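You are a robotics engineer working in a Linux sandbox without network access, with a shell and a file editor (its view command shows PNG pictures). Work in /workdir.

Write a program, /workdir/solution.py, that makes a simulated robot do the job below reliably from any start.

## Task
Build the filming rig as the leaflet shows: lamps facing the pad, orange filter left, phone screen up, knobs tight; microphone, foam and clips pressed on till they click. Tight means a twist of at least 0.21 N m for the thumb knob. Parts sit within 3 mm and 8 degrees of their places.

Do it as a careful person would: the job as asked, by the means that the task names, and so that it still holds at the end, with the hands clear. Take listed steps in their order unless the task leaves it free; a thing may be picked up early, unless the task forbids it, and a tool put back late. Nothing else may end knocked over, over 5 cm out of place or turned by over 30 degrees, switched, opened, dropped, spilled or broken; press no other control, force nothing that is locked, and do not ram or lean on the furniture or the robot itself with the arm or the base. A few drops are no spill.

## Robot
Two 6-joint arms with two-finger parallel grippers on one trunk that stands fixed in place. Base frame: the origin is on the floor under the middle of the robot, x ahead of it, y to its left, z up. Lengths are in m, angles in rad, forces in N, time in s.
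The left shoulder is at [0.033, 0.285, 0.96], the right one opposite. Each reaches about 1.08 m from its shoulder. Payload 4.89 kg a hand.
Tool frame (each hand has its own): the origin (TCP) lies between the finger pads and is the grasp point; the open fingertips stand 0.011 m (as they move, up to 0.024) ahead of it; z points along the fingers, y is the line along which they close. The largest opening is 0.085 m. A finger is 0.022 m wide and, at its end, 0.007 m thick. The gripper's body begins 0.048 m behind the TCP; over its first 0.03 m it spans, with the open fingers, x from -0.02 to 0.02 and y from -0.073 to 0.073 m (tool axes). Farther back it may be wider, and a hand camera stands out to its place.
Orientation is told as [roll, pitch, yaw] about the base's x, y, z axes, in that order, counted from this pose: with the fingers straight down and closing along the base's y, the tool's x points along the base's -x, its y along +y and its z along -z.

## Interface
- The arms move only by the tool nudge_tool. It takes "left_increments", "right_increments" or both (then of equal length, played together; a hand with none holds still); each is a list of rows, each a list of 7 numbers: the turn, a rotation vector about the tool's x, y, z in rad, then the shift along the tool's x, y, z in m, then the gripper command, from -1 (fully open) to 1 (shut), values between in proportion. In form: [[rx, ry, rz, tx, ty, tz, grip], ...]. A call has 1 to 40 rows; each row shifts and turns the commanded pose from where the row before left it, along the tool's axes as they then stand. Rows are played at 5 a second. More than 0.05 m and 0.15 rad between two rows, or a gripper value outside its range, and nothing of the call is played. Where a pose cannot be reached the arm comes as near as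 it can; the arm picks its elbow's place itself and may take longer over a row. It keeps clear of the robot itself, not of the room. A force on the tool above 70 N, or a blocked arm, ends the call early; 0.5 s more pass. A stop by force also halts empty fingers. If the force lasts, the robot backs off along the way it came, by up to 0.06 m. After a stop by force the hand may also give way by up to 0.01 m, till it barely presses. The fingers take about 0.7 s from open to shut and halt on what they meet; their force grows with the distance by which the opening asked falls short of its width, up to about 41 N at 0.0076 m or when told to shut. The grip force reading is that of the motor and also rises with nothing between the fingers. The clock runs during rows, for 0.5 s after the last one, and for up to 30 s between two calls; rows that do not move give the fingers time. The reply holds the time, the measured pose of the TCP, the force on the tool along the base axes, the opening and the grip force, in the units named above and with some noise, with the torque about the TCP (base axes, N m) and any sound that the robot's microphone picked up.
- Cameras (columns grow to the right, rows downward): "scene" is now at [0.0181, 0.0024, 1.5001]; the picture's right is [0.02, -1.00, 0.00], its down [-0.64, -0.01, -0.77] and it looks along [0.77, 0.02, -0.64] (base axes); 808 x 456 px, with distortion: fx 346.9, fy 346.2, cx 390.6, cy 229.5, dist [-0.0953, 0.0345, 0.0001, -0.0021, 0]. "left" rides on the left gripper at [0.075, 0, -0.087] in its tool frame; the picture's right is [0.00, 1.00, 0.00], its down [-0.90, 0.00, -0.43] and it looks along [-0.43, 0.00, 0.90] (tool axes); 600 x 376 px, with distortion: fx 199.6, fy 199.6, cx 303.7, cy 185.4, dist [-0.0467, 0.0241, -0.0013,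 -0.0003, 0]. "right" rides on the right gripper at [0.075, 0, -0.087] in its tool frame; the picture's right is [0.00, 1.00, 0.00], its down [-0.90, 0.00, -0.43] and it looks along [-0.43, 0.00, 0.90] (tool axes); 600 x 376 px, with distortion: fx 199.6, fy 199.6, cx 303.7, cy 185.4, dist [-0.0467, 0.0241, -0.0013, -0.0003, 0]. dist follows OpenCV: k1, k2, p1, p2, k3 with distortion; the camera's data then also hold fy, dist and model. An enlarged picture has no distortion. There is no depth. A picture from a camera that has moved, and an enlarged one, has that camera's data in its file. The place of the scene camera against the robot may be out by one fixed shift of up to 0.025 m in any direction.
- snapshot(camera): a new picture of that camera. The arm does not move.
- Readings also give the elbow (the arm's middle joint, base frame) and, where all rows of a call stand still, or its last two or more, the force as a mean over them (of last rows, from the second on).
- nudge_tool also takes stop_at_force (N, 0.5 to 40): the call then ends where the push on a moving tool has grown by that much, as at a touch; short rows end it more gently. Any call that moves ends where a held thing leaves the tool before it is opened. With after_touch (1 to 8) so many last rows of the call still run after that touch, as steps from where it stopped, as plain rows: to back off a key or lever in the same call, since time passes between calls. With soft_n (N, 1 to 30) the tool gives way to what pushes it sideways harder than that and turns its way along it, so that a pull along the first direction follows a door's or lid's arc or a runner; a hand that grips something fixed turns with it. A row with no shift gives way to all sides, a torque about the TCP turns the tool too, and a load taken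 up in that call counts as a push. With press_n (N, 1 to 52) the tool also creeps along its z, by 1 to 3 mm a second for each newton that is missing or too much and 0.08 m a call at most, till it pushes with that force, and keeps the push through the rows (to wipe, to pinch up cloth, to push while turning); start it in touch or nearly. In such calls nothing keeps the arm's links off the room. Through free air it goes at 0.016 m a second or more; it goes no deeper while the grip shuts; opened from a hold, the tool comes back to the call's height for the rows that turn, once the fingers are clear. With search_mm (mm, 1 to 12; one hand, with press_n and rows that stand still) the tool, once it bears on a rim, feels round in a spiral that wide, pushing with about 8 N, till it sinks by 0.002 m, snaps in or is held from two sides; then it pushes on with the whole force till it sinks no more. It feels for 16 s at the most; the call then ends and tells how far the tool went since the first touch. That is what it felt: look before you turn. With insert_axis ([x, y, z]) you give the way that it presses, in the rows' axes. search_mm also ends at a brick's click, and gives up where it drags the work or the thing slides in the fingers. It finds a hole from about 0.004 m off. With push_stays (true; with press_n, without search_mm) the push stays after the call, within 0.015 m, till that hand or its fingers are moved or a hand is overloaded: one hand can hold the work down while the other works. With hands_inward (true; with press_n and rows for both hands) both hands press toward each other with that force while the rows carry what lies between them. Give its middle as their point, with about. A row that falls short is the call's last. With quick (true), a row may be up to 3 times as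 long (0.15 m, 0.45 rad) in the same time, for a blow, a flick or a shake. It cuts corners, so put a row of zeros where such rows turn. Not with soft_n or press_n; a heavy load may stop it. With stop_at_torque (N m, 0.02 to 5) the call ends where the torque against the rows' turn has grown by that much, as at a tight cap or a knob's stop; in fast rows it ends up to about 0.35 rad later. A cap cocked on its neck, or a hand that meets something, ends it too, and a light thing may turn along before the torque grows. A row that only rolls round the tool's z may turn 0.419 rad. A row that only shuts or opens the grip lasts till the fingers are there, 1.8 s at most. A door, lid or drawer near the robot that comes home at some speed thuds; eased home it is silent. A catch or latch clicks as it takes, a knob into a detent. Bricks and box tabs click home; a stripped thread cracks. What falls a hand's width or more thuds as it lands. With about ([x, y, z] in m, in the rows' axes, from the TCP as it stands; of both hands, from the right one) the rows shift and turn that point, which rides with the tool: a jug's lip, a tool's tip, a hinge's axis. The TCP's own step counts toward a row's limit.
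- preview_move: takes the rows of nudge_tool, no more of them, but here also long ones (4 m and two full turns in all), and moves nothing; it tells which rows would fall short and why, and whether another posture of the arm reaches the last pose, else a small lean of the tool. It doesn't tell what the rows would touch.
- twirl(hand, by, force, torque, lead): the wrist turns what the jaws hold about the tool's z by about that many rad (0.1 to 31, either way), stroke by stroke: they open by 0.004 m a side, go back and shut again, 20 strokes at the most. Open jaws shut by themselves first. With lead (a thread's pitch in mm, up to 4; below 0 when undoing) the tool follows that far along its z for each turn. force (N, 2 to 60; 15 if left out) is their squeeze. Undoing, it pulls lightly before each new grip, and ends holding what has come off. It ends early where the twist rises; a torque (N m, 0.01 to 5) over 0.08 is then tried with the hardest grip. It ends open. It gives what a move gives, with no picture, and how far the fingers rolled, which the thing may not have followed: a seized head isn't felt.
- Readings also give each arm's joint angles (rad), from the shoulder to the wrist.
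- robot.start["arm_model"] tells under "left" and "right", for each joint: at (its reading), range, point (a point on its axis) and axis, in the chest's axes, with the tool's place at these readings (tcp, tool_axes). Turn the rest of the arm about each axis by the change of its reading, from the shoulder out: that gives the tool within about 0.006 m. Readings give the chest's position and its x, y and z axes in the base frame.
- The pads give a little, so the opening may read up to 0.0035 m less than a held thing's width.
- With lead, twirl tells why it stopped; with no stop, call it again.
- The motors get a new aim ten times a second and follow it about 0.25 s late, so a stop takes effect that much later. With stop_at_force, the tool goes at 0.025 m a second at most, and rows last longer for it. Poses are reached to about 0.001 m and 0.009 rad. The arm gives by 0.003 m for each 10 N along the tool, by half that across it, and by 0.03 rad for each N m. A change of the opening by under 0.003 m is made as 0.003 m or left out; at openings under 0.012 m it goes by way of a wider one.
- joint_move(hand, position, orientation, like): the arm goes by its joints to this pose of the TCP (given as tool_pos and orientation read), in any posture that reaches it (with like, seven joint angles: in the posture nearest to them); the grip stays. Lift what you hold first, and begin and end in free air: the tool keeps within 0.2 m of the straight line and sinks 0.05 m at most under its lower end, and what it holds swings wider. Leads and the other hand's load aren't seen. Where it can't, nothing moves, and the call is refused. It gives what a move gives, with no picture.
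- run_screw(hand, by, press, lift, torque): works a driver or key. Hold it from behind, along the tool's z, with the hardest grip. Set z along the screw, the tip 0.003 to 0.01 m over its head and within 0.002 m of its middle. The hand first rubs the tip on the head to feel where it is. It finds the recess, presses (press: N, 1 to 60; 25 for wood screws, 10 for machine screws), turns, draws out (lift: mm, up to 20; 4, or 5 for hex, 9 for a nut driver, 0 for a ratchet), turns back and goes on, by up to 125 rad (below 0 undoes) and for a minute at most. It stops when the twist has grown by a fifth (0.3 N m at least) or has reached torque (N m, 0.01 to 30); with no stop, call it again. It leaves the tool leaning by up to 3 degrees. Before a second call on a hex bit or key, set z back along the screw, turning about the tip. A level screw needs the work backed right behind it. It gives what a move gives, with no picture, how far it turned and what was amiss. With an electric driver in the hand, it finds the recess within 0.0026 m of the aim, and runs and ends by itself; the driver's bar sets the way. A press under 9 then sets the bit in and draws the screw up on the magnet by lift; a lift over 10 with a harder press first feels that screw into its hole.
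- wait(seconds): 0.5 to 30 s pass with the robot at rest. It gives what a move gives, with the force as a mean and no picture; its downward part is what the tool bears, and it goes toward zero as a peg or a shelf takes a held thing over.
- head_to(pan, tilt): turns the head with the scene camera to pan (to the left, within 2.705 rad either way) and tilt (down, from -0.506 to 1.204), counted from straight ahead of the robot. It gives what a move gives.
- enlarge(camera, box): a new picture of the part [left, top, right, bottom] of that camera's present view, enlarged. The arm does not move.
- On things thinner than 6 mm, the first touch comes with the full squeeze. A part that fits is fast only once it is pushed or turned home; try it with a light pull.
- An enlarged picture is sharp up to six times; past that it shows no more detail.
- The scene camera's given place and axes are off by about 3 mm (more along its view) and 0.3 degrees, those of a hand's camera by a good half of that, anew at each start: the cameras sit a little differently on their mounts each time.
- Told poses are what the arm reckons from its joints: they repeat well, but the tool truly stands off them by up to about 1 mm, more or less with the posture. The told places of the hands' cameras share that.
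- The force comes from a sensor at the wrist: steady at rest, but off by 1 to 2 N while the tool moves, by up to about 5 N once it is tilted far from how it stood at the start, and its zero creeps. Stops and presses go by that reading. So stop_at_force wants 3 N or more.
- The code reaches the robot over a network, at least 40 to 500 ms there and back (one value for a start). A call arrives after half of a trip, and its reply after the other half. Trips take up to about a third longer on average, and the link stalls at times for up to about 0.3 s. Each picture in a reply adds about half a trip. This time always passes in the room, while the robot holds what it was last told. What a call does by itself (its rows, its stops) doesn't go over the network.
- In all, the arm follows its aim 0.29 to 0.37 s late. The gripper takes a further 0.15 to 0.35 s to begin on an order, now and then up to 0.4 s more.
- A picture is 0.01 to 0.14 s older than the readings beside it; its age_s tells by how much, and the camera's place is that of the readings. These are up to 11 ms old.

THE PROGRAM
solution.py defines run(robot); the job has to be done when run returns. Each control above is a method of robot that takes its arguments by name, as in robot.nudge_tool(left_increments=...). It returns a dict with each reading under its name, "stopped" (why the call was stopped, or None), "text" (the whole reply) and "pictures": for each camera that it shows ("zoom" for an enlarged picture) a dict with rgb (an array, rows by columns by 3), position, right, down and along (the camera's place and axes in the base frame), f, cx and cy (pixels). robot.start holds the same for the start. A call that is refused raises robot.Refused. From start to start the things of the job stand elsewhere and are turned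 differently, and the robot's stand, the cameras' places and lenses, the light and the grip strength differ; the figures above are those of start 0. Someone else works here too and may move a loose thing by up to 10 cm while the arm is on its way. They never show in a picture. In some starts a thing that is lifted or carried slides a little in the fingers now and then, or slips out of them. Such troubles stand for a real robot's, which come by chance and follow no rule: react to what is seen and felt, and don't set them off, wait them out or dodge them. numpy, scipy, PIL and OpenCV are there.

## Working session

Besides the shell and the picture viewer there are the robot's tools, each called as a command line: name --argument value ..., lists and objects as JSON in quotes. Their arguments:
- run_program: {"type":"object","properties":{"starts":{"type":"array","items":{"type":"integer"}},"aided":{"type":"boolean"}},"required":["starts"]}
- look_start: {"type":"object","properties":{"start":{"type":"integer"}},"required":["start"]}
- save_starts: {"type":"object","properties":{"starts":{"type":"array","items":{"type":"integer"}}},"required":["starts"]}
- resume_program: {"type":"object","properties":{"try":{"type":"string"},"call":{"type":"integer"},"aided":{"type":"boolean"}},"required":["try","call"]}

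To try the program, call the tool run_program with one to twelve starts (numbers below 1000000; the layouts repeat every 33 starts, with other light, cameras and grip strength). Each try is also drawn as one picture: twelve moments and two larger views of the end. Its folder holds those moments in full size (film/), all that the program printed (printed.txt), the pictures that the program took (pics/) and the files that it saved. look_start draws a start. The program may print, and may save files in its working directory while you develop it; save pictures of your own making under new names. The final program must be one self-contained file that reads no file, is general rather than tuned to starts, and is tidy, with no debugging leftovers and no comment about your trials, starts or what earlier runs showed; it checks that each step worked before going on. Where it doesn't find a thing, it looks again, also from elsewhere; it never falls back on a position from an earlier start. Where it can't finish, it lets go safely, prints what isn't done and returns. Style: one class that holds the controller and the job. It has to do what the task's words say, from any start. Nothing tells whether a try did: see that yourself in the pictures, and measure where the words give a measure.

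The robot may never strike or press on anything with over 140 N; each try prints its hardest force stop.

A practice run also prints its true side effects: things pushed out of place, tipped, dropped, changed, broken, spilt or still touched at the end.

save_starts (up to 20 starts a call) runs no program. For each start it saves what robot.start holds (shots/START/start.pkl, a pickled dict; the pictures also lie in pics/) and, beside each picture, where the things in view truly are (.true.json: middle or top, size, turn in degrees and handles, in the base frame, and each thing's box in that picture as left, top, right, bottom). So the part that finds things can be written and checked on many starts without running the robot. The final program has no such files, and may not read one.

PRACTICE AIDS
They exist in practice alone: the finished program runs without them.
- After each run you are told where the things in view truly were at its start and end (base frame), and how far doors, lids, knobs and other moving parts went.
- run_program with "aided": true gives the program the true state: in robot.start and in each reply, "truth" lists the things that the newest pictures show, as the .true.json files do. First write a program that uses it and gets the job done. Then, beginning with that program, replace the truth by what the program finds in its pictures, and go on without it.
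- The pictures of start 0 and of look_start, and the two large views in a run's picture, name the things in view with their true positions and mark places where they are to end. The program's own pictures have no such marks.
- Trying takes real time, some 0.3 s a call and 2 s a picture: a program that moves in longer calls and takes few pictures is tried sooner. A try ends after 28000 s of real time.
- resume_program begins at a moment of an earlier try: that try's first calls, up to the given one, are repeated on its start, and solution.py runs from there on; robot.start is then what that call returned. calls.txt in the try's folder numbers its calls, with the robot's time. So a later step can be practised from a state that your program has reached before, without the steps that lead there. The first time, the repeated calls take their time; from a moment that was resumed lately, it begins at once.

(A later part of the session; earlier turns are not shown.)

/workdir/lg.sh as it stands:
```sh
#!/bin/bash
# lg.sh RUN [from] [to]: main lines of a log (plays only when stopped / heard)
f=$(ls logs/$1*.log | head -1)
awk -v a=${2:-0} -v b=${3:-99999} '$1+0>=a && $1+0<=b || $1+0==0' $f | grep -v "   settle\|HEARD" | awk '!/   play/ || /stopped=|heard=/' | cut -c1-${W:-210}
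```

```bash
cd /workdir && cat src/n_plan.py src/o_act.py
```

```text
    # ------------------------------------------------------------ planning

    def jaw_room(self, hand, thing, T, tools, gap):
        """How near the hand, that far open, comes to anything on its way to these grips on a part at that pose."""
        poses = np.concatenate([tools @ pose(-back * Z) for back in (0, 0.012, 0.025, APPROACH)])
        obstacles = self.obstacles(thing) + [Record(shape=thing.shape, pose=T)]
        return self.clearance(hand, poses, hand_balls(min(gap, FULL_OPEN)), obstacles, 5 * MM).reshape(4, -1).min(0)

    def crowding(self, hand, thing, state, tools, width):
        """What the nearness of other things adds to the cost of these grips."""
        poses = np.concatenate([shifted(tools, way) for way in state.ways])
        shut = self.clearance(hand, poses, hand_balls(width), self.obstacles(thing), 5 * MM).reshape(len(state.ways), -1).min(0)
        narrow, wide = (self.jaw_room(hand, thing, state.pose, tools, width + 2 * margin) for margin in (state.margin, 7 * MM))
        above = self.clearance(hand, shifted(tools, 0.2 * Z), hand_balls(width), [], passing=True)
        reached = (reach_room(hand.name, tools @ pose(-APPROACH * Z)) > 0.002) & (above > 0.02)
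        costs = 0.25 * np.clip(1 - shut / (4 * MM), 0, 1) + 0.25 * np.clip(1 - np.minimum(wide, shut + MM) / (2 * MM), 0, 1)
        return np.where(reached & (np.minimum(shut, narrow) > 0.9 * MM), costs, np.inf)

    def parking(self, thing, ups):
        """Poses with one of these sides up in which the part could be set down on free ground, each with what it costs."""
        grid = np.array(list(product(np.arange(self.front + 0.05, self.middle[0] + 0.14, 0.01),
                                     self.middle[1] + np.arange(-0.52, 0.53, 0.01), [TABLE])))
        size, level = min(thing.shape.radius, 0.06), np.ones(len(grid), bool)
        for tray in self.fixtures[:2]:
            inside = (tray.shape.high - np.abs(place(inv(tray.pose), grid)))[:, :2].min(1)
            grid[inside > 0, 2], level = MAT, level & (np.abs(inside) > 0.8 * size + 0.005)
        points = np.vstack([place(other.pose, np.vstack([other.shape.edge, other.shape.skin])) for other in self.obstacles(thing)])
        crowd = cKDTree(points[points[:, 2] > MAT + 0.5 * MM, :2])
        room = crowd.query(grid[:, :2])[0] - size
        level &= (np.abs(place(inv(self.base.pose), grid)) > self.base.shape.high + size + 0.01)[:, :2].any(1)
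        costs = (10 * np.clip(0.055 - room, 0, 1) + 0.5 * np.linalg.norm(grid - thing.pose[:3, 3], axis=1)
                 + 0.7 * (grid[:, 0] - self.front))
        costs[~level | (room < 0.012)] = np.inf
        turns, found = ways_to_lie(ups, thing.kind.turns, 30), []
        while len(turns) and costs.min() < np.inf and len(found) < 7 * len(turns):
            spot = grid[costs.argmin()]
            found += [(T, costs.min()) for T in resting(thing.shape, turns, spot, spot[2])
                      if crowd.query(place(T, thing.shape.edge)[:, :2])[0].min() > 6 * MM]
            costs[np.linalg.norm((grid - spot) * [0.7, 1, 0], axis=1) < 0.1] = np.inf
        return found

    def way_out(self, thing):
        """The shifts that take a loose part into free air: up, or first out of a seat that it is partly in."""
        for spot in self.next_step():
            seat, way = self.seat(spot)
            left = seat[:3, 3] + way - thing.pose[:3, 3]
            if spot.kind == thing.kind.name and np.linalg.norm(left - way / 2) < np.linalg.norm(way) / 2 + 3 * MM:
                return [unit(way) * (left @ unit(way)), unit(way) * (left @ unit(way)) + LIFT * Z]
        return [LIFT * Z]

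    def plan(self, thing, goal, way, parking=()):
        """The cheapest chain of moves that takes the part to the goal, which it enters against that way.

        Gives its cost and its first move, or None for that if there is none.
        """
        kind, hands = thing.kind, list(self.hands.values())
        lifted = [0 * Z, LIFT * Z]
        states = [Record(pose=thing.pose, ways=[0 * Z] + self.way_out(thing), margin=3.5 * MM, extra=0.0),
                  Record(pose=goal, ways=[0 * Z, way / 2, way, way + HOVER * Z], margin=2 * MM, extra=0.0)]
        states += [Record(pose=T, ways=lifted, margin=3.5 * MM, extra=REGRIP + cost) for T, cost in parking]
        costs = np.array([[ease(hand.name, kind, state.pose, state.ways[::len(state.ways) - 1]) for state in states] for hand in hands], np.float32)
        for k, state in enumerate(states):
            if k != 1:
                costs[:, k] += headroom(kind, state.pose)
        for name, tool in thing.misses:
            unlike = np.sum(((thing.pose @ kind.grips)[..., :3, :3] - tool[:3, :3]) ** 2, (-1, -2))
            costs[list(self.hands).index(name), 0] += 0.1 + 0.5 * np.exp(-4 * unlike)
        best, checked = costs.min(2), np.zeros(costs.shape, bool)
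        for _ in range(400):
            cost, moves = cheapest(best, np.array([state.extra for state in states]) + 1e-3, 1)
            open_ends = [(h, a, b) for h, g, *ends in moves for a, b in (ends, ends[::-1]) if not checked[h, a, costs[h, a, :, g].argmin(), g]]
            if not open_ends:
                break
            for h, a, b in open_ends:
                promise = np.where(checked[h, a], np.inf, costs[h, a] + best[h, b])
                likes, grips = np.unravel_index(np.argsort(promise, None)[:min(80, np.isfinite(promise).sum())], promise.shape)
                for width in np.unique(kind.widths[grips]):
                    like, grip = likes[kind.widths[grips] == width], grips[kind.widths[grips] == width]
                    costs[h, a, like, grip] += self.crowding(hands[h], thing, states[a], states[a].pose @ kind.grips[like, grip], width)
                checked[h, a, likes, grips], best[h, a] = True, costs[h, a].min(0)
        if open_ends or not moves:
            return np.inf, None
        h, grip, _, end = moves[0]
        take, leave = (kind.grips[costs[h, k, :, grip].argmin(), grip] for k in (0, end))
        return cost, Record(hand=hands[h], grip=take, width=kind.widths[grip], last=end == 1,
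                            target=states[end].pose @ leave @ inv(take), count=len(moves))

    # ------------------------------------------------------------ taking and giving

    def widest_gap(self, hand, thing, tool, width, margins):
        """The widest opening that the surroundings allow for this grip."""
        gaps = np.minimum(width + 2 * MM * np.array(margins), FULL_OPEN)
        rooms = np.array([self.jaw_room(hand, thing, thing.pose, tool[None], gap)[0] for gap in gaps])
        return gaps[np.argmax(rooms >= min(rooms.max(), 2.5 * MM))]

    def pick(self, thing, move):
        """Takes the part by the planned grip and lifts it. A grip that fails is less liked from then on."""
        hand, shape, soft = move.hand, thing.shape, thing.kind.name == "foam"
        tool = thing.pose @ move.grip
        thing.misses.append((hand.name, tool))
        gap = self.widest_gap(hand, thing, tool, move.width, (10, 7, 5, 3.5))
        self.clear_way(hand)
        self.set_gap(hand, gap)
        self.travel(hand, tool @ pose(-APPROACH * Z))
        view = self.shoot(hand, place(thing.pose, shape.middle), shape.radius + 0.005)
        T, support = refine(shape, thing.pose, [view], [0.002, 0.002, 0.0005, 0.01, 0.01, 0.02], self.others(thing))
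        log("pick", thing.kind.name, hand.name, "gap %.1f" % (1000 * hand.gap), "support %.2f" % support, moved(thing.pose, T, shape)); show("pick", [view], [(shape, T)])  #D
        if support < 0.6 * thing.support:
            thing.hint = place(thing.pose, shape.middle)
            raise Trouble("it is not where it was")
        thing.pose, tool = T, T @ move.grip
        hand.retreat = [tool @ pose(-APPROACH * Z)]
        self.settle(hand, hand.retreat[0], -tool[:3, 2], within=0.45 * MM)
        if not self.creep(hand, tool, 7, 0.004):
            raise Trouble("the fingers met something on their way", look=False)
        for squeeze in (move.width + MM, move.width - 0.005, move.width - 0.005) if soft else [0]:
            self.set_gap(hand, squeeze)
        if not soft and not max(move.width - 0.007, 0.002) < self.opening(hand) < move.width + 0.002:
            self.set_gap(hand, gap)
            raise Trouble("the fingers did not close on it", look=False)
        hand.retreat = [shifted(hand.aim, way) for way in self.way_out(thing)]
        hand.load, hand.hold, hand.width, hand.views = thing, inv(move.grip), move.width, []
        if not self.play(hand, path([hand.aim] + hand.retreat, 0.005), stop_at_force=20):
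            self.play(hand, line(hand.aim, tool, 0.003))
            self.release(hand)
            raise Trouble("it is stuck", look=False)
        hand.retreat, thing.misses, thing.pressed = [], thing.misses[:-1], False
        self.measure_hold(hand)

    def note_hold(self, hand, view):
        """Keeps a picture of the held part, in the tool's frame."""
        hand.views.append(Record(**{**vars(view), "pose": hand.mount, "blockers": self.blockers(hand, np.eye(4), False)}))

    def measure_hold(self, hand):
        """Finds how the part sits in the hand, which is in free air. Tells whether it has stayed as it was.

        It may have slid and turned between the pads. If not, the earlier pictures with their other backgrounds count too.
        """
        self.check_grip(hand)
        shape, soft, gap = hand.load.shape, hand.load.kind.name == "foam", self.opening(hand)
        if soft:
            across = hand.hold[1, :3]
            shape = make_shape([(shape.corners + np.outer(shape.corners @ across, across) * (gap / hand.width - 1), "red")])
        self.note_hold(hand, self.shoot(hand, place(hand.aim @ hand.hold, shape.middle), shape.radius + 0.012, past_load=False))
        newest, pads = hand.views[-1:], (tip_reach(gap) - 0.006) * Z

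        def fitted(T, views, sigma):
            return refine(shape, T, views, sigma, pivot=place(inv(T), pads))

        steady = fitted(hand.hold, hand.views[-5:], [0.0012, 0.0005, 0.0012, 0.012, 0.02, 0.012])[0]
        T, support = steady, fitted(steady, newest, [1e-4] * 3 + [1e-3] * 3)[1]
        seen = [support]  #D
        for spread, enough in (([0.004, 0, 0.004, 0.03, 0.1, 0], 0.9), ([0.012, 0.001, 0.012, 0.15, 0.5, 0.15], 0.6)):
            if support < enough:
                fits = [fitted(guess, newest, [0.0015, 0.0005, 0.0015, 0.03, 0.04, 0.02])
                        for guess in (T, *wander(shape, hand.hold, newest, pose(pads), spread))]
                T, support = max([(T, support + 0.1)] + fits, key=lambda fit: fit[1])
                seen += [fit[1] for fit in fits]  #D
        log("hold", np.array([support] + seen), moved(hand.hold, T, shape), "open %.1f" % (1000 * gap), len(hand.views), "" if T is steady else "SLID"); show("hold", newest, [(shape, T)])  #D
        if soft and support < 0.7:
            self.set_gap(hand, 0)
            self.check_grip(hand)
        stayed = T is steady and np.abs(place(T, shape.corners) - place(hand.hold, shape.corners)).max() < 3 * MM
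        hand.hold, hand.views = T, hand.views if stayed else newest
        return stayed

    def check_grip(self, hand):
        """If the fingers have met, notes that the part is gone and has to be looked for around here."""
        if self.opening(hand) < 1.5 * MM:
            hand.load.pose, hand.load.hint, hand.load = None, place(hand.aim @ hand.hold, hand.load.shape.middle), None
            raise Trouble("it slipped out of the fingers")

    def release(self, hand):
        """Lets go of the part where it is and draws the hand back."""
        thing, hand.load = hand.load, None
        thing.pose, hand.retreat = self.measured(hand) @ hand.hold, [hand.aim @ pose(-APPROACH * Z)]
        self.set_gap(hand, self.widest_gap(hand, thing, hand.aim, max(self.opening(hand) + MM, hand.width), (7, 5, 3.5, 2)))
        self.draw_back(hand)

    def draw_back(self, hand):
        """Takes the hand back into free air the way it came."""
        stops, hand.retreat = hand.retreat, []
        if stops:
            self.play(hand, path([hand.aim] + stops, 0.004 if hand.load else 0.012))
            self.reckon(hand)

    def suits(self, hand, targets, ways):
        """Which of these poses of the held part the hand can reach, with room for itself, when shifted by each of the ways."""
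        good = np.ones(len(targets), bool)
        for way in ways:
            tools = shifted(targets, way) @ inv(hand.hold)
            good &= (reach_room(hand.name, tools) > 0) & (tools[:, 2, 2] < -0.2)
            good[good] = self.clearance(hand, tools[good], hand_balls(hand.width), far=5 * MM) > 0
        return good

    def put_down(self, hand, target=None):
        """Sets the held part down in that pose or, if the hand can't, in the best other one."""
        thing = hand.load
        if target is None or not self.suits(hand, target[None], [0.5 * MM * Z, 0.015 * Z])[0]:
            options = self.parking(thing, thing.kind.stands) + [(T, cost + 3) for T, cost in self.parking(thing, thing.kind.ups)]
            targets = np.concatenate([T @ like_turns(thing.kind.turns) for T, _ in options])
            costs = np.repeat([cost for _, cost in options], thing.kind.turns) + (targets @ inv(hand.hold))[:, 2, 2]
            order = np.argsort(costs)
            batches = (batch[self.suits(hand, batch, [0.5 * MM * Z, 0.015 * Z])] for batch in np.array_split(targets[order], len(order) // 100 + 1))
            target = next((batch[0] for batch in batches if len(batch)), None)
        if target is None:
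            T = hand.aim @ hand.hold
            target = resting(thing.shape, T[None, :3, :3], place(options[0][0], thing.shape.middle), MAT)[0]
        self.travel(hand, shifted(target, 0.015 * Z) @ inv(hand.hold))
        self.measure_hold(hand)
        tool = target @ inv(hand.hold)
        self.travel(hand, shifted(tool, 0.012 * Z))
        self.creep(hand, shifted(tool, -3 * MM * Z), 4, MM)
        log("PUT", offset(self, hand, target))  #D
        self.release(hand)

    # ------------------------------------------------------------ fitting

    def relocate(self, thing, T):
        """Notes a new pose of a part, which what is built on it shares."""
        for other in self.things:
            if other.host is thing:
                self.relocate(other, T @ inv(thing.pose) @ other.pose)
        thing.pose = T

    def peek(self, hand, tool, host, point, radius):
        """Measures the host around that point, looking past the held part from two sides with the tool turned as given."""
        around = (point - place(tool @ hand.hold, hand.load.shape.middle)) * [1, 1, 0]
        offsets = np.array(list(product(*[np.arange(-3, 4) * 0.018] * 2, (0.012, 0.03, 0.055))))
        poses = shifted(np.tile(tool, (len(offsets), 1, 1)), around + offsets)
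        poses = poses[reach_room(hand.name, poses) > 0.002]
        poses = poses[self.clearance(hand, poses, self.outline(hand)) > 7 * MM]
< truncated lines 234-357 >
        self.set_gap(hand, 0)
        self.travel(hand, shifted(tool, 0.015 * out))
        hand.retreat = [hand.aim, shifted(hand.aim, 0.015 * Z)]
        self.creep(hand, shifted(tool, -0.015 * out), 5, 1.3 * MM)
        self.push(hand, force, out)
        log("PRESSED", spot.name, 1000 * (self.measured(hand) - tool)[:3, 3] @ out)  #D
        self.draw_back(hand)
        self.relocate(thing, shifted(thing.pose, -(self.misfit(spot, thing, thing.pose)[0] @ out) * out))

    def stroke(self, hand, knob):
        """The longest turn that the hand can give the knob with little tilt, as tool poses around its rim's middle."""
        rim, best = pose(place(knob.pose, KNOB_RIM)), []
        for tilt in np.radians([0, 10, -10, 20, -20, 30, -30, 40, -40, 50, -50]):
            grip = pose(turn=rot(tilt * Y) @ DOWN) @ pose((6 * MM - tip_reach(0.032)) * Z)
            poses = np.array([pose(turn=rot(-yaw * Z)) @ grip for yaw in np.arange(0, 4 * np.pi, STROKE_STEP)])
            free = np.min([reach_room(hand.name, rim @ poses @ pose(-back * Z)) for back in (0, APPROACH)], 0) > 0.004
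            free &= self.clearance(hand, rim @ poses, hand_balls(KNOB_GAP), self.obstacles(knob)) > MM
            ends = np.flatnonzero(np.r_[True, ~free, True])
            longest = np.diff(ends).argmax()
            arc = poses[ends[longest]:ends[longest + 1] - 1]
            if len(arc) > len(best) and len(best) < 14:
                best = arc[max(0, len(arc) // 2 - 15):][:31]
        return best

    def twist(self, hand, knob):
        """The torque on the tool about the knob's axis."""
        lever = self.measured(hand)[:3, 3] - knob.pose[:3, 3]
        return (self.reading(hand, "ft_torque") + np.cross(lever, self.reading(hand, "ft_force")))[2]

    def tighten(self, knob):
        """Runs a knob that sits on its stud down stroke by stroke, and turns it on in small steps till it is tight."""
        hand, arc = max(((hand, self.stroke(hand, knob)) for hand in self.hands.values()),
                        key=lambda pair: len(pair[1]) and min(len(pair[1]), 14) - 5 * pair[1][0][2, 2] + 0.01 * len(pair[1]))
        if len(arc) < 5:
            raise Trouble("the hand has no room to turn it")
        log("stroke", hand.name, len(arc), np.degrees(angle(arc[0][:3, 2], -Z)))  #D
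        self.clear_way(hand)
        self.set_gap(hand, KNOB_GAP)
        self.travel(hand, pose(place(knob.pose, KNOB_RIM)) @ arc[0] @ pose(-APPROACH * Z))
        turned, seen, snug = 0.0, -np.inf, False
        while turned < 3 * THREAD:
            if turned > seen + 6:
                view, seen = self.shoot(hand, place(knob.pose, knob.shape.middle), 0.025), turned
                T, support = refine(knob.shape, knob.pose, [view], [0.001, 0.001, 0.002, 0.005, 0.005, 1e-4], self.others(knob))
                log("knob", "turned %.1f support %.2f" % (turned, support), moved(knob.pose, T, knob.shape), 1000 * T[:3, 3]); show("knob", [view], [(knob.shape, T)])  #D
                if support < 0.5:
                    raise Trouble("it is not on its stud")
                knob.pose = T
            poses, done = pose(place(knob.pose, KNOB_RIM)) @ arc, 0
            hand.retreat = [poses[0] @ pose(-APPROACH * Z)]
            self.settle(hand, poses[0], -poses[0][:3, 2], within=0.6 * MM)
            idle = self.twist(hand, knob)
            self.set_gap(hand, 0)
            if not snug:
                snug = not self.play(hand, poses[1:], stop_at_torque=0.12)
                done = np.abs(poses - hand.aim).max((1, 2)).argmin()
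            twists = [0.0]
            while snug and done < len(arc) - 1 and min(twists[-2:]) < TIGHT and twists[-1] < 1.3 * TIGHT and len(twists) < 40:
                step = np.clip(TIGHT - twists[-1], 0.02, 0.08)
                axis = pose(knob.pose[:3, 3])
                self.play(hand, [axis @ pose(turn=rot(-step * Z)) @ inv(axis) @ hand.aim], 3)
                twists.append(self.twist(hand, knob) - idle)
                done += step / STROKE_STEP
                snug = len(twists) < 6 or max(twists) > 0.09
            log("  stroke", "done %.1f" % done, snug, np.array(twists), "open %.1f" % (1000 * self.opening(hand)))  #D
            hand.retreat = [hand.aim @ pose(-APPROACH * Z)]
            self.set_gap(hand, KNOB_GAP)
            if twists[-1] >= TIGHT:
                return self.draw_back(hand)
            turned += done * STROKE_STEP
            knob.pose = shifted(knob.pose, -done * STROKE_STEP * LEAD * Z * (not snug))
            self.play(hand, poses[int(done):0:-1], 0)
        raise Trouble("it does not get tight")

    def misfit(self, spot, thing, T):
        """How far a part at that pose is shifted and turned from its seat."""
        seat, middle = self.seat(spot)[0], thing.shape.middle * Z
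        turn = np.linalg.norm(rotvec((inv(seat @ like_turns(thing.kind.turns)) @ T)[:, :3, :3]), axis=1).min()
        shift = place(T, middle) - place(seat, middle)
        shift[2] -= np.clip(shift[2], -THREAD * LEAD, 0) * (spot.kind == "knob")
        return shift, angle(T[:3, 2], seat[:3, 2]) if thing.kind.turns == ROUND else turn

    def in_seat(self, thing, spot, views, within):
        """Whether the views show the part that near to its seat; None if it is hidden. A lamp may have slid along its shoe."""
        T, support = refine(thing.shape, thing.pose, views, [0.001, 0.001, 0.002, 0.02, 0.02, 0.02], self.others(thing))
        (shift, turn), out = self.misfit(spot, thing, T), unit(self.seat(spot)[1])
        log("RESULT", spot.name, len(views), "%.2f" % support, 1000 * shift, "%.1f deg" % np.degrees(turn)); show("result", views, [(thing.shape, T)], self.others(thing))  #D
        if support < 0.45:
            return None if support == 0 else False
        self.relocate(thing, T)
        shift -= np.clip(shift @ out, 0, 0.01) * out * (spot.kind == "lamp")
        return np.linalg.norm(shift) < within and turn < 40 * within

    def slid_out(self, spot):
        """Whether the part of that place is a lamp that has left the end of its shoe."""
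        out = self.misfit(spot, spot.part, spot.part.pose)[0] @ unit(self.seat(spot)[1])
        return spot.kind == "lamp" and out > (4 * MM if spot.part.pressed else 1.8 * MM)

    def confirm(self, thing, spot, views, within):
        """Whether the part sits in its place, as far as can be seen; if the views leave a doubt, it is looked at closely."""
        if self.in_seat(thing, spot, views, within):
            return True
        host, point, radius = spot.host.part, place(thing.pose, thing.shape.middle), thing.shape.radius
        views = self.look_around(self.nearest_hand(point), point, radius + 0.03, max(0.19, 2 * radius), 3)
        T, support = refine(host.shape, host.pose, views, [0.002, 0.002, 0.001, 0.006, 0.006, 0.01], self.others(host))
        if support > 0.45:
            self.relocate(host, T)
        return self.in_seat(thing, spot, views, within) in (True, None)

    def fit(self, hand, spot, like):
        """Puts the held part into its place."""
        thing, clicks = hand.load, self.clicks
        self.insert(hand, spot, like)
        if spot.kind in CLICKING and self.clicks == clicks:
            self.set_gap(hand, 0)
            self.push(hand, 24)
        self.release(hand)
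        thing.pose = shifted(thing.pose, -0.6 * spot.drop)
        self.secure(hand, thing, spot, clicks)

    def secure(self, hand, thing, spot, clicks):
        """Presses a part that stands in its seat till there is one more click, if it is to click, and checks how it sits."""
        if spot.kind in CLICKING and not thing.pressed:
            for force in (28, 34, 40):
                if self.clicks == clicks:
                    self.press_home(thing, spot, force)
            if self.clicks == clicks:
                raise Trouble("it gives no click", look=False)
            thing.pose[:3, 3], thing.pressed = self.seat(spot)[0][:3, 3], True
        point = place(thing.pose, thing.shape.middle)
        in_sight = angle(point - (hand.aim @ hand.mount)[:3, 3], hand.aim[:3, 2]) < 0.7
        if not self.confirm(thing, spot, [self.shoot(hand, point, thing.shape.radius + 0.02)] if in_sight else [], 2.6 * MM):
            raise Trouble("it does not sit in its place", look=False)
        thing.host, spot.part = spot.host.part, thing
        spot.fast = spot.kind != "knob" and not self.slid_out(spot)

    def fasten(self, spot):
        """Tightens a knob that is on its stud, or pushes a lamp back to the end of its shoe."""
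        if spot.kind == "knob":
            self.tighten(spot.part)
        else:
            self.press_home(spot.part, spot, 7)
        spot.fast = spot.part.pressed = True

    # ------------------------------------------------------------ the job

    def holder(self, thing):
        return next((hand for hand in self.hands.values() if hand.load is thing), None)

    def choose(self, spots):
        """The next of these places to fill, with the part for it; mishaps step through the other choices."""
        things = [thing for thing in self.loose() if thing.kind.name in [spot.kind for spot in spots]]
        costs = {}
        for (i, thing), (j, spot) in product(enumerate(things), enumerate(spots)):
            if thing.kind.name == spot.kind and thing.pose is not None:
                seat, way = self.goal(spot)
                there = self.holder(thing).aim if self.holder(thing) else thing.pose
                distance = np.linalg.norm(seat[:3, 3] - there[:3, 3])
                costs[i, j] = distance + (-9 if self.holder(thing) or distance < 0.01 else min(self.plan(thing, seat, way)[0], 3))
        if not costs:
            raise Trouble("its part can't be found")
        order = sorted(costs, key=lambda pair: 1.01 * costs[pair] + costs.get((1 - pair[0], 1 - pair[1]), 0) * (costs[pair] > 0))
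        i, j = order[self.mishaps // 2 % len(order) * (costs[order[0]] > 0)]
        return things[i], spots[j]

    def set_aside(self, thing):
        """Moves a loose part that is in the way to free ground."""
        self.inspect(thing)
        up = max(all_ups(thing.kind), key=lambda way: thing.pose[2, :3] @ way)
        options = [option for option in self.parking(thing, [up]) if np.linalg.norm((option[0] - thing.pose)[:3, 3]) > 0.06]
        for target, _ in sorted(options, key=lambda option: option[1])[:40]:
            move = self.plan(thing, target, LIFT * Z)[1]
            if move:
                self.pick(thing, move)
                return self.put_down(move.hand, move.target)
        raise Trouble("another part is in the way")

    def neighbours(self, thing, T, within):
        """The other loose parts that come that near to a part at that pose, the nearest first."""
        points = place(T, np.vstack([thing.shape.edge, thing.shape.skin]))
        gaps = [(gap_to(other.shape, other.pose, points, 0.0).min(), other) for other in self.loose()
                if other is not thing and other.pose is not None and not self.holder(other)]
        return [other for gap, other in sorted(gaps, key=lambda pair: pair[0]) if gap < within]

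    def bring(self, thing, spot):
        """Takes a part to its place, by way of regrips where it needs them."""
        for hand in self.hands.values():
            if hand.load is thing:
                self.measure_hold(hand)
                return self.fit(hand, spot, np.eye(4))
            if hand.load:
                self.put_down(hand)
        for _ in range(6):
            self.inspect(thing)
            (seat, way), (shift, turn) = self.goal(spot), self.misfit(spot, thing, thing.pose)
            if np.linalg.norm(shift) < (5.6 if spot.kind in CLICKING else 2.6) * MM and turn < 0.1 and self.mishaps % 3 < 2:
                return self.secure(self.nearest_hand(seat[:3, 3]), thing, spot, self.clicks)
            crowd = self.neighbours(thing, seat, 4 * MM)
            cost, move = self.plan(thing, seat, way)
            if cost > 2 and not crowd:
                cost, move = self.plan(thing, seat, way, self.parking(thing, thing.kind.stands))
            if move is None or crowd:
                crowd += self.neighbours(thing, thing.pose, 0.04) + self.neighbours(thing, seat, 0.04)
                if not crowd:
                    raise Trouble("no grip serves", look=False)
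                self.set_aside(crowd[0])
                continue
            log("PLAN", spot.name, "%.2f" % cost, move.hand.name, move.count, "tilt", np.degrees([angle((T @ move.grip)[:3, 2], -Z) for T in (thing.pose, move.target)]), "w", 1000 * move.width)  #D
            self.pick(thing, move)
            if move.last:
                return self.fit(move.hand, spot, inv(seat) @ move.target)
            self.put_down(move.hand, move.target)
        raise Trouble("it can't be stood up")

    def next_step(self):
        """The first step of the leaflet that is not done; empty if all are."""
        return next((step for step in self.steps if not all(spot.fast for spot in step)), [])

    def advance(self):
        """Takes the job one part further. Tells whether the rig is built and checked."""
        for hand in self.hands.values():
            self.draw_back(hand)
        if self.stale:
            self.take_stock()
        step = self.next_step()
        slack = [spot for spot in step if spot.part and not spot.fast]
        if not step:
            self.check_rig()
            self.stale = bool(self.loose())
            return not self.next_step()
        if slack:
            self.fasten(slack[0])
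        else:
            self.bring(*self.choose([spot for spot in step if spot.part is None]))
        return False

    def build(self):
        """Works through the leaflet as far as it gets, takes the hands away and tells what is left undone."""
        built, reason = False, "the parts do not stay in their places"
        for _ in range(60):
            if checkpoint(self, (self.next_step() or [Record(kind="end")])[0].kind): raise SystemExit  #D
            try:
                built, self.mishaps = self.advance(), 0
            except (Trouble, self.robot.Refused) as trouble:
                log("TROUBLE", trouble)  #D
                self.mishaps, reason = self.mishaps + 1, str(trouble)
                self.stale |= getattr(trouble, "look", True) or self.mishaps % 3 == 0
            if built or self.mishaps == 9:
                break
        for hand in self.hands.values():
            try:
                self.draw_back(hand)
                if hand.load:
                    self.put_down(hand)
                self.follow(hand, PARKED[hand.name])
            except (Trouble, self.robot.Refused) as trouble:
                print(f"The {hand.name} hand stays where it is, as {trouble}.")
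        undone = [spot.name for step in self.steps for spot in step if not spot.fast] or ["the last check"]
        print("The rig is built." if built else f"Not done, as {reason}: {', '.join(undone)}.")


def run(robot):
    RigBuilder(robot).build()
```

```bash
cd /workdir && cat src/f_kinds.py
```

```text
# ---------------------------------------------------------------- kinds of parts and ways to hold them

ROUND = 18
APPROACH, LIFT, HOVER = 0.045, 0.03, 0.006
REGRIP = 1.0
CLICKING = ("microphone", "foam", "clip")
KNOB_RIM, KNOB_GAP, STROKE_STEP = 12.5 * MM * Z, 0.044, np.radians(7.5)
THREAD, LEAD, TIGHT = 39.0, 0.19 * MM, 0.31


def like_turns(turns):
    return np.array([pose(turn=rot(Z * 2 * np.pi * k / turns)) for k in range(turns)])


def make_grips(shape, axis, width, centres, turns):
    """Tool poses on a part for jaws that close along that axis, for each of its like turns; with what each costs.

    A grip is the better the more of the pads it uses, the deeper it is and the nearer it is to their and the part's middle.
    """
    width *= MM
    tip = tip_reach(width)
    ahead = -Z if axis is not Z else -X
    signs = (1, -1) if turns % 2 or axis is Z else (1,)
    poses = np.array([pose(np.array(centre) * MM + turn @ [aside * MM, 0, overlap * MM - tip], turn)
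                      for sign in signs for tilt in np.radians(np.arange(0, 360, 15))
                      for turn in [rot(axis * tilt) @ np.c_[np.cross(sign * axis, ahead), sign * axis, ahead]]
                      for centre in centres for aside in (-6, 0, 6) for overlap in (-1, 0.5, 2, 3.5, 5, 7, 10, 14)])
    pad = np.array([(x * MM, 0, tip - back * MM) for x in range(-9, 10, 3) for back in np.arange(0.5, 30, 1.5)])
    touching = np.all([gap_to(shape, np.eye(4), place(poses, pad + side * (width / 2 - 0.7 * MM) * Y), 0.0, MM) < 0
                       for side in (-1, 1)], 0)
    count = np.maximum(touching.sum(1), 1)
    lever = np.sum(place(poses, pad) * touching[..., None], 1) / count[:, None] - shape.middle
    columns = ((tip - pad[:, 2]) * touching).reshape(len(poses), 7, -1).max(2)
    depth = columns.sum(1) / np.maximum(np.count_nonzero(columns, 1), 1)
    cost = (2.8 / np.sqrt(count) + 3 * np.exp(-depth / (6 * MM)) + np.linalg.norm(lever * [30, 30, 2], axis=1)
            + 25 * np.abs(touching @ pad[:, 0]) / count)
    poses, cost = poses[count > 5], cost[count > 5]
    balls = hand_balls(min(width + 4 * MM, FULL_OPEN))
    gaps = gap_to(shape, np.eye(4), place(poses, balls[:, :3]), balls[:, 3], 6 * MM)
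    free = (gaps[:, :FINGER_BALLS].min(1) > MM) & (gaps[:, FINGER_BALLS:].min(1) > 2 * MM)
    return like_turns(turns)[:, None] @ poses[free], np.full(free.sum(), width), cost[free]


def part_kinds():
    """What there is to know of each kind of part.

    count: how many there are; turns: how many turns about z look alike; tones: what gives it away;
    ups: which sides may lie upward; stands: which of them it can be put down with;
    jaws: the axes, widths and points by which it can be held.
    """
    def column(*heights):
        return [(0, 0, z) for z in heights]

    sockets = [(s * SOCKET_AT[0], SOCKET_AT[1], 28) for s in (-1, 1)]
    gel = [(Y, 34.9, column(32, 39, 46))]
    table = {
        "base": (1, 1, ["slate"], [Z], [], [(X, 31.7, sockets), (Y, 31.7, sockets)]),
        "bridge": (1, 2, ["red"], [Z, -Z], [Z], [(Y, 62.8, column(4)), (Y, 10.4, [(0, -26.2, 4), (0, 26.2, 4)])]),
        "phone": (1, 2, ["black"], [Z], [Z], [(Y, 56, [(x, 0, 4) for x in (-48, -24, 0, 24, 48)])]),
        "pad": (1, 2, ["red"], [Z], [Z], [(X, 58.2, [(0, y, 7.5) for y in (-28, 0, 28)])]),
        "orange filter": (1, 2, ["orange"], [Z, X], [X], gel),
        "blue filter": (1, 2, ["blue"], [Z, X], [X], gel),
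        "upright": (2, 4, [], [Z, X], [X], [(X, 19.7, column(80, 135))]),
        "microphone": (1, ROUND, ["black"], [Z, X], [], [(X, 17.8, column(55))]),
        "clip": (2, 2, ["yellow"], [Z, -Z, X], [Z, X], [(Y, 71, column(10)), (X, 16, column(16)), (Z, 3.8, column(16.1))]),
        "foam": (1, ROUND, ["red"], [Z, -Z, X, rot(0.4 * Y) @ -Z], [Z, X], [(X, 30, column(15))]),
        "battery": (2, 2, ["green"], [Z, -Z, X, Y], [Z, X, Y],
                    [(X, 10.8, column(19, 32)), (Y, 26.7, column(19, 32)), (Z, 37.8, column(18.9))]),
        "lamp": (2, 1, ["hole", "dark", "yellow"], [Z, -Z, X, -X, Y, -Y], [Z, X],
                 [(Y, 39.7, [(-3, 0, 25), (-3, 0, 38)]), (X, 32.3, [(0.15, -14, 36), (0.15, 14, 36)])]),
        "knob": (2, ROUND, ["hole", "dark"], [Z, -Z, X], [Z, X], [(X, 31.8, column(12.5))]),
    }
    grounds = {"base": [TABLE], "bridge": [TABLE, MAT, MAT + 0.01], "phone": [TABLE, MAT, MAT + 0.008]}
    shapes, kinds = part_shapes(), {}
    for name, (count, turns, tones, ups, stands, jaws) in table.items():
        grips, widths, costs = zip(*[make_grips(shapes[name], *jaw, turns) for jaw in jaws])
        kinds[name] = Record(name=name, shape=shapes[name], count=count, turns=turns, tones=tones, ups=ups, stands=stands,
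                             grounds=grounds.get(name, [TABLE, MAT]), grips=np.concatenate(grips, 1),
                             widths=np.concatenate(widths), costs=np.concatenate(costs) - min(map(np.min, costs)))
    return kinds


def leaflet_steps():
    """The leaflet's steps; each is a list of places that may be filled in any order.

    A place has the kind of its part, the place that it is built on, its pose there, and the way from that pose
    to where the part is free. A flat part is held to its full depth, so it has to be let go a little above its seat.
    """
    def spot(name, kind, host, at, way, yaw=0, drop=0):
        return Record(name=name, kind=kind, host=host, at=pose(np.array(at) * MM, rot(Z * yaw)), way=np.array(way) * MM,
                      drop=drop * MM * Z, slack=(5 if kind in CLICKING else 2 + 0.6 * drop) * MM, posts=[], part=None, fast=False)

    sides = SIDE.items()
    base = spot("base", "base", None, (0, 0, 0), (0, 0, 0))
    microphone = spot("microphone", "microphone", base, (*RING_AT, 10), (0, 0, 15))
    lamps = [spot(f"{side} lamp", "lamp", base, (s * SHOE_AT[0], SHOE_AT[1], 8.4), (0, -27, 0), np.pi * (s > 0)) for side, s in sides]
    uprights = [spot(f"{side} upright", "upright", base, (s * SOCKET_AT[0], SOCKET_AT[1], 9.8), (0, 0, 29.7)) for side, s in sides]
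    bridge = spot("bridge", "bridge", base, (0, SOCKET_AT[1], 160), (0, 0, 21.5))
    bridge.posts = uprights
    return [[base], [spot("pad", "pad", base, (*PAD_AT, 9), (0, 0, 3), drop=1.5)], [microphone],
            [spot("foam", "foam", microphone, (0, 0, 70), (0, 0, 18))], lamps,
            [spot(f"{side} battery", "battery", lamp, (-6, 0, 26), (0, 0, 23)) for side, lamp in zip(SIDE, lamps)],
            [spot(kind, kind, lamp, (12.15, 0, 12), (0, 0, 37)) for kind, lamp in zip(("orange filter", "blue filter"), lamps)],
            uprights, [bridge],
            [spot(f"{side} knob", "knob", upright, (0, 0, 165.2), (0, 0, 7)) for side, upright in zip(SIDE, uprights)],
            [spot("phone", "phone", bridge, (0, 0, 6), (0, 0, 6.3), drop=3.5)],
            [spot(f"{side} clip", "clip", bridge, (40 * s, 0, 3), (0, 0, 12.5)) for side, s in sides]]


def part_balls(shape, hold):
    """Small balls on a part's edges and skin, in the frame that the part has this pose in."""
    points = np.vstack([shape.edge[::len(shape.edge) // 70 + 1], shape.skin[::len(shape.skin) // 50 + 1]])
    return np.c_[place(hold, points), np.zeros(len(points))]


def ease(hand, kind, T, ways):
    """What each grip on a part at that pose costs that hand, as far as reach and tilt tell; the hand must also go these ways."""
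    tools = T @ kind.grips
    costs = np.full(tools.shape[:2], np.inf)
    upper = tools[..., 2, 2] < -0.3
    room = np.min([reach_room(hand, shifted(tools[upper], way)) for way in ways], 0)
    tilt = np.arccos(np.clip(-tools[upper][:, 2, 2], -1, 1))
    costs[upper] = np.where(room > 0.002, 0.7 * tilt ** 2 + 0.3 * np.clip(1 - room / 0.025, 0, 1), np.inf)
    return costs + kind.costs / 2


def headroom(kind, T):
    """No cost for the grips that keep the hand above the ground that a part at that pose lies on; else no end of it."""
    tools, ground = T @ kind.grips, min(place(T, kind.shape.corners)[:, 2].min(), MAT)
    costs = np.zeros(tools.shape[:2])
    for width in np.unique(kind.widths):
        balls, rows = hand_balls(width), tools[:, kind.widths == width, 2]
        lowest = (rows[..., :3] @ balls[:, :3].T - balls[:, 3]).min(-1) + rows[..., 3]
        costs[:, kind.widths == width] = np.where(lowest > ground + 0.9 * MM, 0, np.inf)
    return costs


def cheapest(costs, extra, goal):
    """The cheapest chain of moves from state 0 to the goal state, given the costs by hand, state and grip.

    Gives its cost and its moves as (hand, grip, from, to).
    """
    left = np.where(np.arange(costs.shape[1]) == goal, 0, np.inf)
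    for _ in range(3):
        held = (costs + left[:, None]).min(1)
        left = np.minimum(left, (costs + held[:, None]).min((0, 2)) + extra)
    moves, state = [], 0
    while state != goal and left[0] < np.inf:
        hand, grip = np.unravel_index((costs[:, state] + (costs + left[:, None]).min(1)).argmin(), costs[:, 0].shape)
        moves.append((hand, grip, state, (costs[hand, :, grip] + left).argmin()))
        state = moves[-1][3]
    return left[0], moves
```

```bash
cd /workdir && W=220 ./lg.sh 024_start29 412 475 | grep -v "settle\|recheck\|shares" | head -80
```

```text
   0     0 ==== checkpoint base real 15 cpu 8
 416  1081 inspect bridge support 0.84 of [0.84 0.77] [0.79 0.72] d [-0.9 -0.2 -0.4] r [0.5 0.  0.3] at [854. 458. 756.] up [ 0.    0.12 -0.99] low 746.5
 416  1081 TROUBLE no grip serves
 416  1081 ==== checkpoint bridge real 619 cpu 94
 420  1091 inspect bridge support 0.87 of [0.84 0.87] [0.79 0.82] d [-0.7 -0.8  6. ] r [-171.2   46.    -0.6] at [853. 457. 762.] up [-0.01 -0.17  0.99] low 750.0
 420  1091 PLAN bridge 0.95 left 1 tilt [9.58 0.13] w 62.80
 424  1108 pick bridge left gap 82.8 support 0.90 d [ 0.8  0.6 -0. ] r [0.1 0.1 0.1]
 430  1121 hold [0.96 0.86 0.84 0.76 0.78 0.81] d [-0.2 -0.1  0.1] r [ 0.  -0.5  0.1] open 63.1 1 
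 431  1128    play left 34 {} miss [52.6 56.7 38.2] [ 1.1 -1.5 27.6] F [-0.2  0.5 -0.5] open 46.4 stopped=stopped in row 24 (left hand): the held thing left the tool; the commanded pose is now the measured one heard=thud
 432  1130 TROUBLE it slipped out of the fingers
 432  1130 ==== checkpoint bridge real 637 cpu 96
 464  1205 rig [0.69 0.65] d [-0.1  0.5 -4.2] r [0.1 0.1 0.2]
 468  1229 base 0.65 d [ 0.8  0.2 -0. ] r [-0. -0.  0.] at [778.  44. 764.] up [ 0. -0.  1.] low 743.7
 468  1229 RESULT pad 2 0.81 [0.22 0.79 0.88] 0.2 deg
 468  1229 RESULT microphone 2 0.71 [1.58 0.6  0.48] 0.1 deg
 468  1229 RESULT foam 2 0.95 [-0.61 -0.92 -1.63] 0.4 deg
 468  1229 RESULT left lamp 2 0.79 [ 0.6  -0.56  0.52] 0.7 deg
 468  1229 RESULT right lamp 2 0.72 [-0.87  0.17  1.09] 0.5 deg
 468  1229 RESULT left battery 2 0.80 [ 0.22  0.51 -0.95] 0.4 deg
 468  1229 RESULT right battery 2 0.77 [-0.34 -0.26 -0.1 ] 0.3 deg
 468  1229 RESULT orange filter 2 0.89 [ 0.34 -0.18 -0.54] 0.6 deg
 468  1229 RESULT blue filter 2 0.74 [ 0.48 -0.   -0.05] 1.0 deg
 468  1229 RESULT left upright 2 0.66 [-0.07  1.56 -2.2 ] 1.9 deg
 468  1229 RESULT right upright 2 0.83 [-0.07 -0.26 -2.01] 0.2 deg
 468  1229 stock bridge at [722.  68. 808.] up [ 0.12  0.96 -0.26] low 768.4 
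 468  1229 stock knob at [ 801. -103.  757.] up [-0. -0. -1.] low 748.0 d [0. 0. 0.] r [0. 0. 0.]
 472  1256 inspect bridge support 0.74 of [0.46 0.74 0.74 0.61] [0.25 0.53 0.53 0.43] d [ -6.4   0.9 -11.9] r [  7.6 -14.2  -2.2] at [716.  69. 796.] up [-0.16  0.95 -0.27] low 754.0
 472  1256 TROUBLE no grip serves
 472  1256 ==== checkpoint bridge real 718 cpu 130
```

```bash
cd /workdir && cat src/b_shapes.py && sed -n 1,200p src/d_arm.py | grep -n "def \|^[A-Z_]* *=" 
```

```text
# Places on the base, whose x runs to the rig's right and y to its back.
PAD_AT, RING_AT, SHOE_AT, SOCKET_AT = (0, -10), (55, 64.3), (85, -50), (110, 30)


def part_shapes():
    """The parts, each with z up as it stands in the rig and its origin under its middle."""
    sides = (-1, 1)
    base = [box(both(134.8), both(84.9), (0, 8), "slate", 2), lathe([(11, 8), (11, 25)], "slate", RING_AT)]
    base_marks = [disc(7.8, 25, Z, "slate", RING_AT), disc(6.4, 23.6, Z, "hole", RING_AT)]
    for s in sides:
        shoe, socket = SHOE_AT[0] * s, SOCKET_AT[0] * s
        base += [box(span(29.85 * s, 33.85 * s), (-69.9, 49.9), (8, 12), "slate"),
                 box(both(29.85), span(PAD_AT[1] + 56.1 * s, PAD_AT[1] + 59.9 * s), (8, 12), "slate"),
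                 box((socket - 15.85, socket + 15.85), (14.15, 45.85), (8, 39.5), "slate", 3),
                 box((shoe - 13.55, shoe + 13.55), (-39.8, -36.7), (8, 14.7), "steel")]
        base_marks.append(panel((socket - 10.3, socket + 10.3), (19.7, 40.3), 39, Z, "hole"))
        for t in sides:
            base += [box(span(shoe + 10.5 * t, shoe + 13.55 * t), (-62.2, -39.8), (8, 12.5), "steel"),
                     box(span(shoe + 6.75 * t, shoe + 13.55 * t), (-59.2, -39.8), (12.5, 14.7), "steel")]

    lamp = [box((-16, 10), both(19.85), (9.2, 49), "dark", 2), box(both(6), both(6), (3.1, 9.2), "dark"),
            box(both(10), both(10), (0, 3.1), "steel", 2), box((10, 16.3), both(19.85), (9.2, 12), "dark")]
    lamp += [box((10, 16.3), span(18.1 * s, 19.85 * s), (12, 49), "dark") for s in sides]
    lamp += [box((14.3, 16.3), span(15.1 * s, 18.1 * s), (12, 46), "dark") for s in sides]
    lamp_marks = [panel((-12.1, 0.05), both(14), 49, Z, "hole"), panel(10, both(15.2), (14.7, 46.3), X, "white")]

    bridge = [box(span(56 * s, 65 * s), both(31.4), (0, 7.5), "red") for s in sides]
    for s in sides:
        bridge += [box(span(65 * s, 124.4 * s), both(13), (0, 7.5), "red", 3),
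                   box(both(56), span(21 * s, 31.4 * s), (0, 7.5), "red"),
                   box(span(63.2 * s, 65.9 * s), both(31.4), (7.5, 12.3), "red")]
        for t in sides:
            bridge += [box(span(18.1 * s, 63.2 * s), span(28.7 * t, 31.4 * t), (7.5, 12.3), "red"),
                       box(span(31 * s, 49 * s), span(31.4 * t, 35.9 * t), (0, 3.3), "red")]
    bridge_marks = [disc(4.6, z, n, "hole", (SOCKET_AT[0] * s, 0)) for s in sides for z, n in ((7.5, Z), (0, -Z))]

    def gel(tone):
        return make_shape([box(both(1.55), both(17.45), (0, 42.6), tone), box(both(1.55), both(17.45), (42.6, 52), "black")])

    return {
        "base": make_shape(base, base_marks, 3),
        "pad": make_shape([box(both(29.1), both(55.2), (0, 13), "white", 2.5, True)],
                          [panel(both(27), span(a * s, b * s), 13, Z, "red")
                           for s in sides for a, b in ((30.1, 31.8), (35, 40.9), (44, 45.9))], 3),
        "microphone": make_shape([lathe([(5, 0), (6, 1), (6, 15)], "steel"), lathe([(8.9, 15), (8.9, 70)], "black"),
                                  lathe([(7.1, 70), (7.1, 85.8), (5.4, 87.6)], "steel")]),
        "foam": make_shape([lathe([(15, 0), (15, 24), (12, 30), (6, 34)], "red")], [disc(9, 0, -Z, "red"), disc(7.2, 1.5, -Z, "hole")]),
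        "lamp": make_shape(lamp, lamp_marks),
        "battery": make_shape([box(both(5.4), both(13.35), (0, 31.2), "white"),
                               box(both(5.4), both(13.35), (31.2, 37.8), "green")]),
        "orange filter": gel("orange"),
        "blue filter": gel("blue"),
        "upright": make_shape([box(both(9.85), both(9.85), (0, 149.7), "steel"),
                               lathe([(4, 149.7), (4, 170.6), (3, 171.6)], "steel")], pitch=3),
        "bridge": make_shape(bridge, bridge_marks, 3),
        "knob": make_shape([lathe([(8, 0), (8, 6.5)], "dark"), lathe([(15.9, 6.5), (15.9, 18.5)], "dark")],
                           [disc(4.2, 18.5, Z, "hole")]),
        "phone": make_shape([box(both(62.5), both(28), (0, 9), "steel", 2.5, True)],
                            [panel(both(59.8), both(25.6), 9, Z, "black")], 3),
        "clip": make_shape([box(both(8), both(35.5), (14.2, 18), "yellow")]
                           + [box(both(8), span(32.3 * s, 35.5 * s), (0, 14.2), "yellow") for s in sides]),
    }


def fixture_shapes():
    """The parts of a hand that its camera sees, and what else stands on the table."""
    outline = [(s * (5.95 + 5 * np.cos(a)), 6 + 5 * np.sin(a)) for s in (-1, 1) for a in np.radians([0, 30, 60, 90])]
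    outline += [(-10.95, -26.35), (10.95, -26.35)]
    tips = [(np.array([(x, s * y, z) for x, z in outline for y in ys]) * MM, tone)
            for s in (-1, 1) for ys, tone in (((42.6, 44.1), "black"), ((44.1, 49.2), "steel"))]

    def stand(x, y, length, width, height):
        return box((x - length / 2, x + length / 2), (y - width / 2, y + width / 2), (8, 8 + height), "brass")

    def tray(side, stands):
        stands += [stand(120, 100 * side, 33, 33, 16), stand(-35, 15 * side, 45, 15, 12)]
        return make_shape([box(both(155), both(140), (0, 8), "brass")] + stands, [panel(both(150), both(135), 8, Z, "felt")], 5)

    wedge = np.array([(x, y, z) for x, z in ((0, 0), (60, 129), (125, 269), (200, 0)) for y in range(-300, 301, 100)]) * MM
    finger = [(np.array([(x, y, z - 11) for x, z in outline for y in (0, 7)]) * MM, "black"),
              box(both(7.5), (7, 14), (-45, -8), "black"), box(both(19.5), (1, 30), (-75, -38), "black")]
    return {"finger": make_shape(finger, pitch=5), "palm": make_shape([box(both(20), both(38), (-130, -48), "black")], pitch=10),
            "arm": make_shape([box((-110, 400), both(110), (-450, 40), "black")], pitch=50),
            "fingertips": make_shape(tips, pitch=1), "leaflet": make_shape([(wedge, "white")], pitch=10),
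            "left tray": tray(-1, [stand(x, 100, 12, 18, 10) for x in (-95, 95)]),
            "right tray": tray(1, [stand(110, -90, 26, 26, 14)] + [stand(x, -90, 12, 36, 8) for x in (-90, -10)])}
5:SIDE = {"left": -1.0, "right": 1.0}
6:SHOULDER = np.array([0.06, -0.42, 0.96])
8:FULL_OPEN = 0.085
11:def joints_of(hand, T):
30:def arm_at(hand, q):
36:    def slope(a):
55:LINK_RADIUS = 0.068
58:def reach_room(hand, T):
65:def tip_reach(opening):
70:def hand_balls(opening):
88:FINGER_BALLS = 62
92:def line(A, B, step=0.02):
99:def path(stops, step):
104:def swing(hand, A, B):
116:def raised(hand, T, height):
123:def gap_to(shape, T, points, radii, far=0.05):
```

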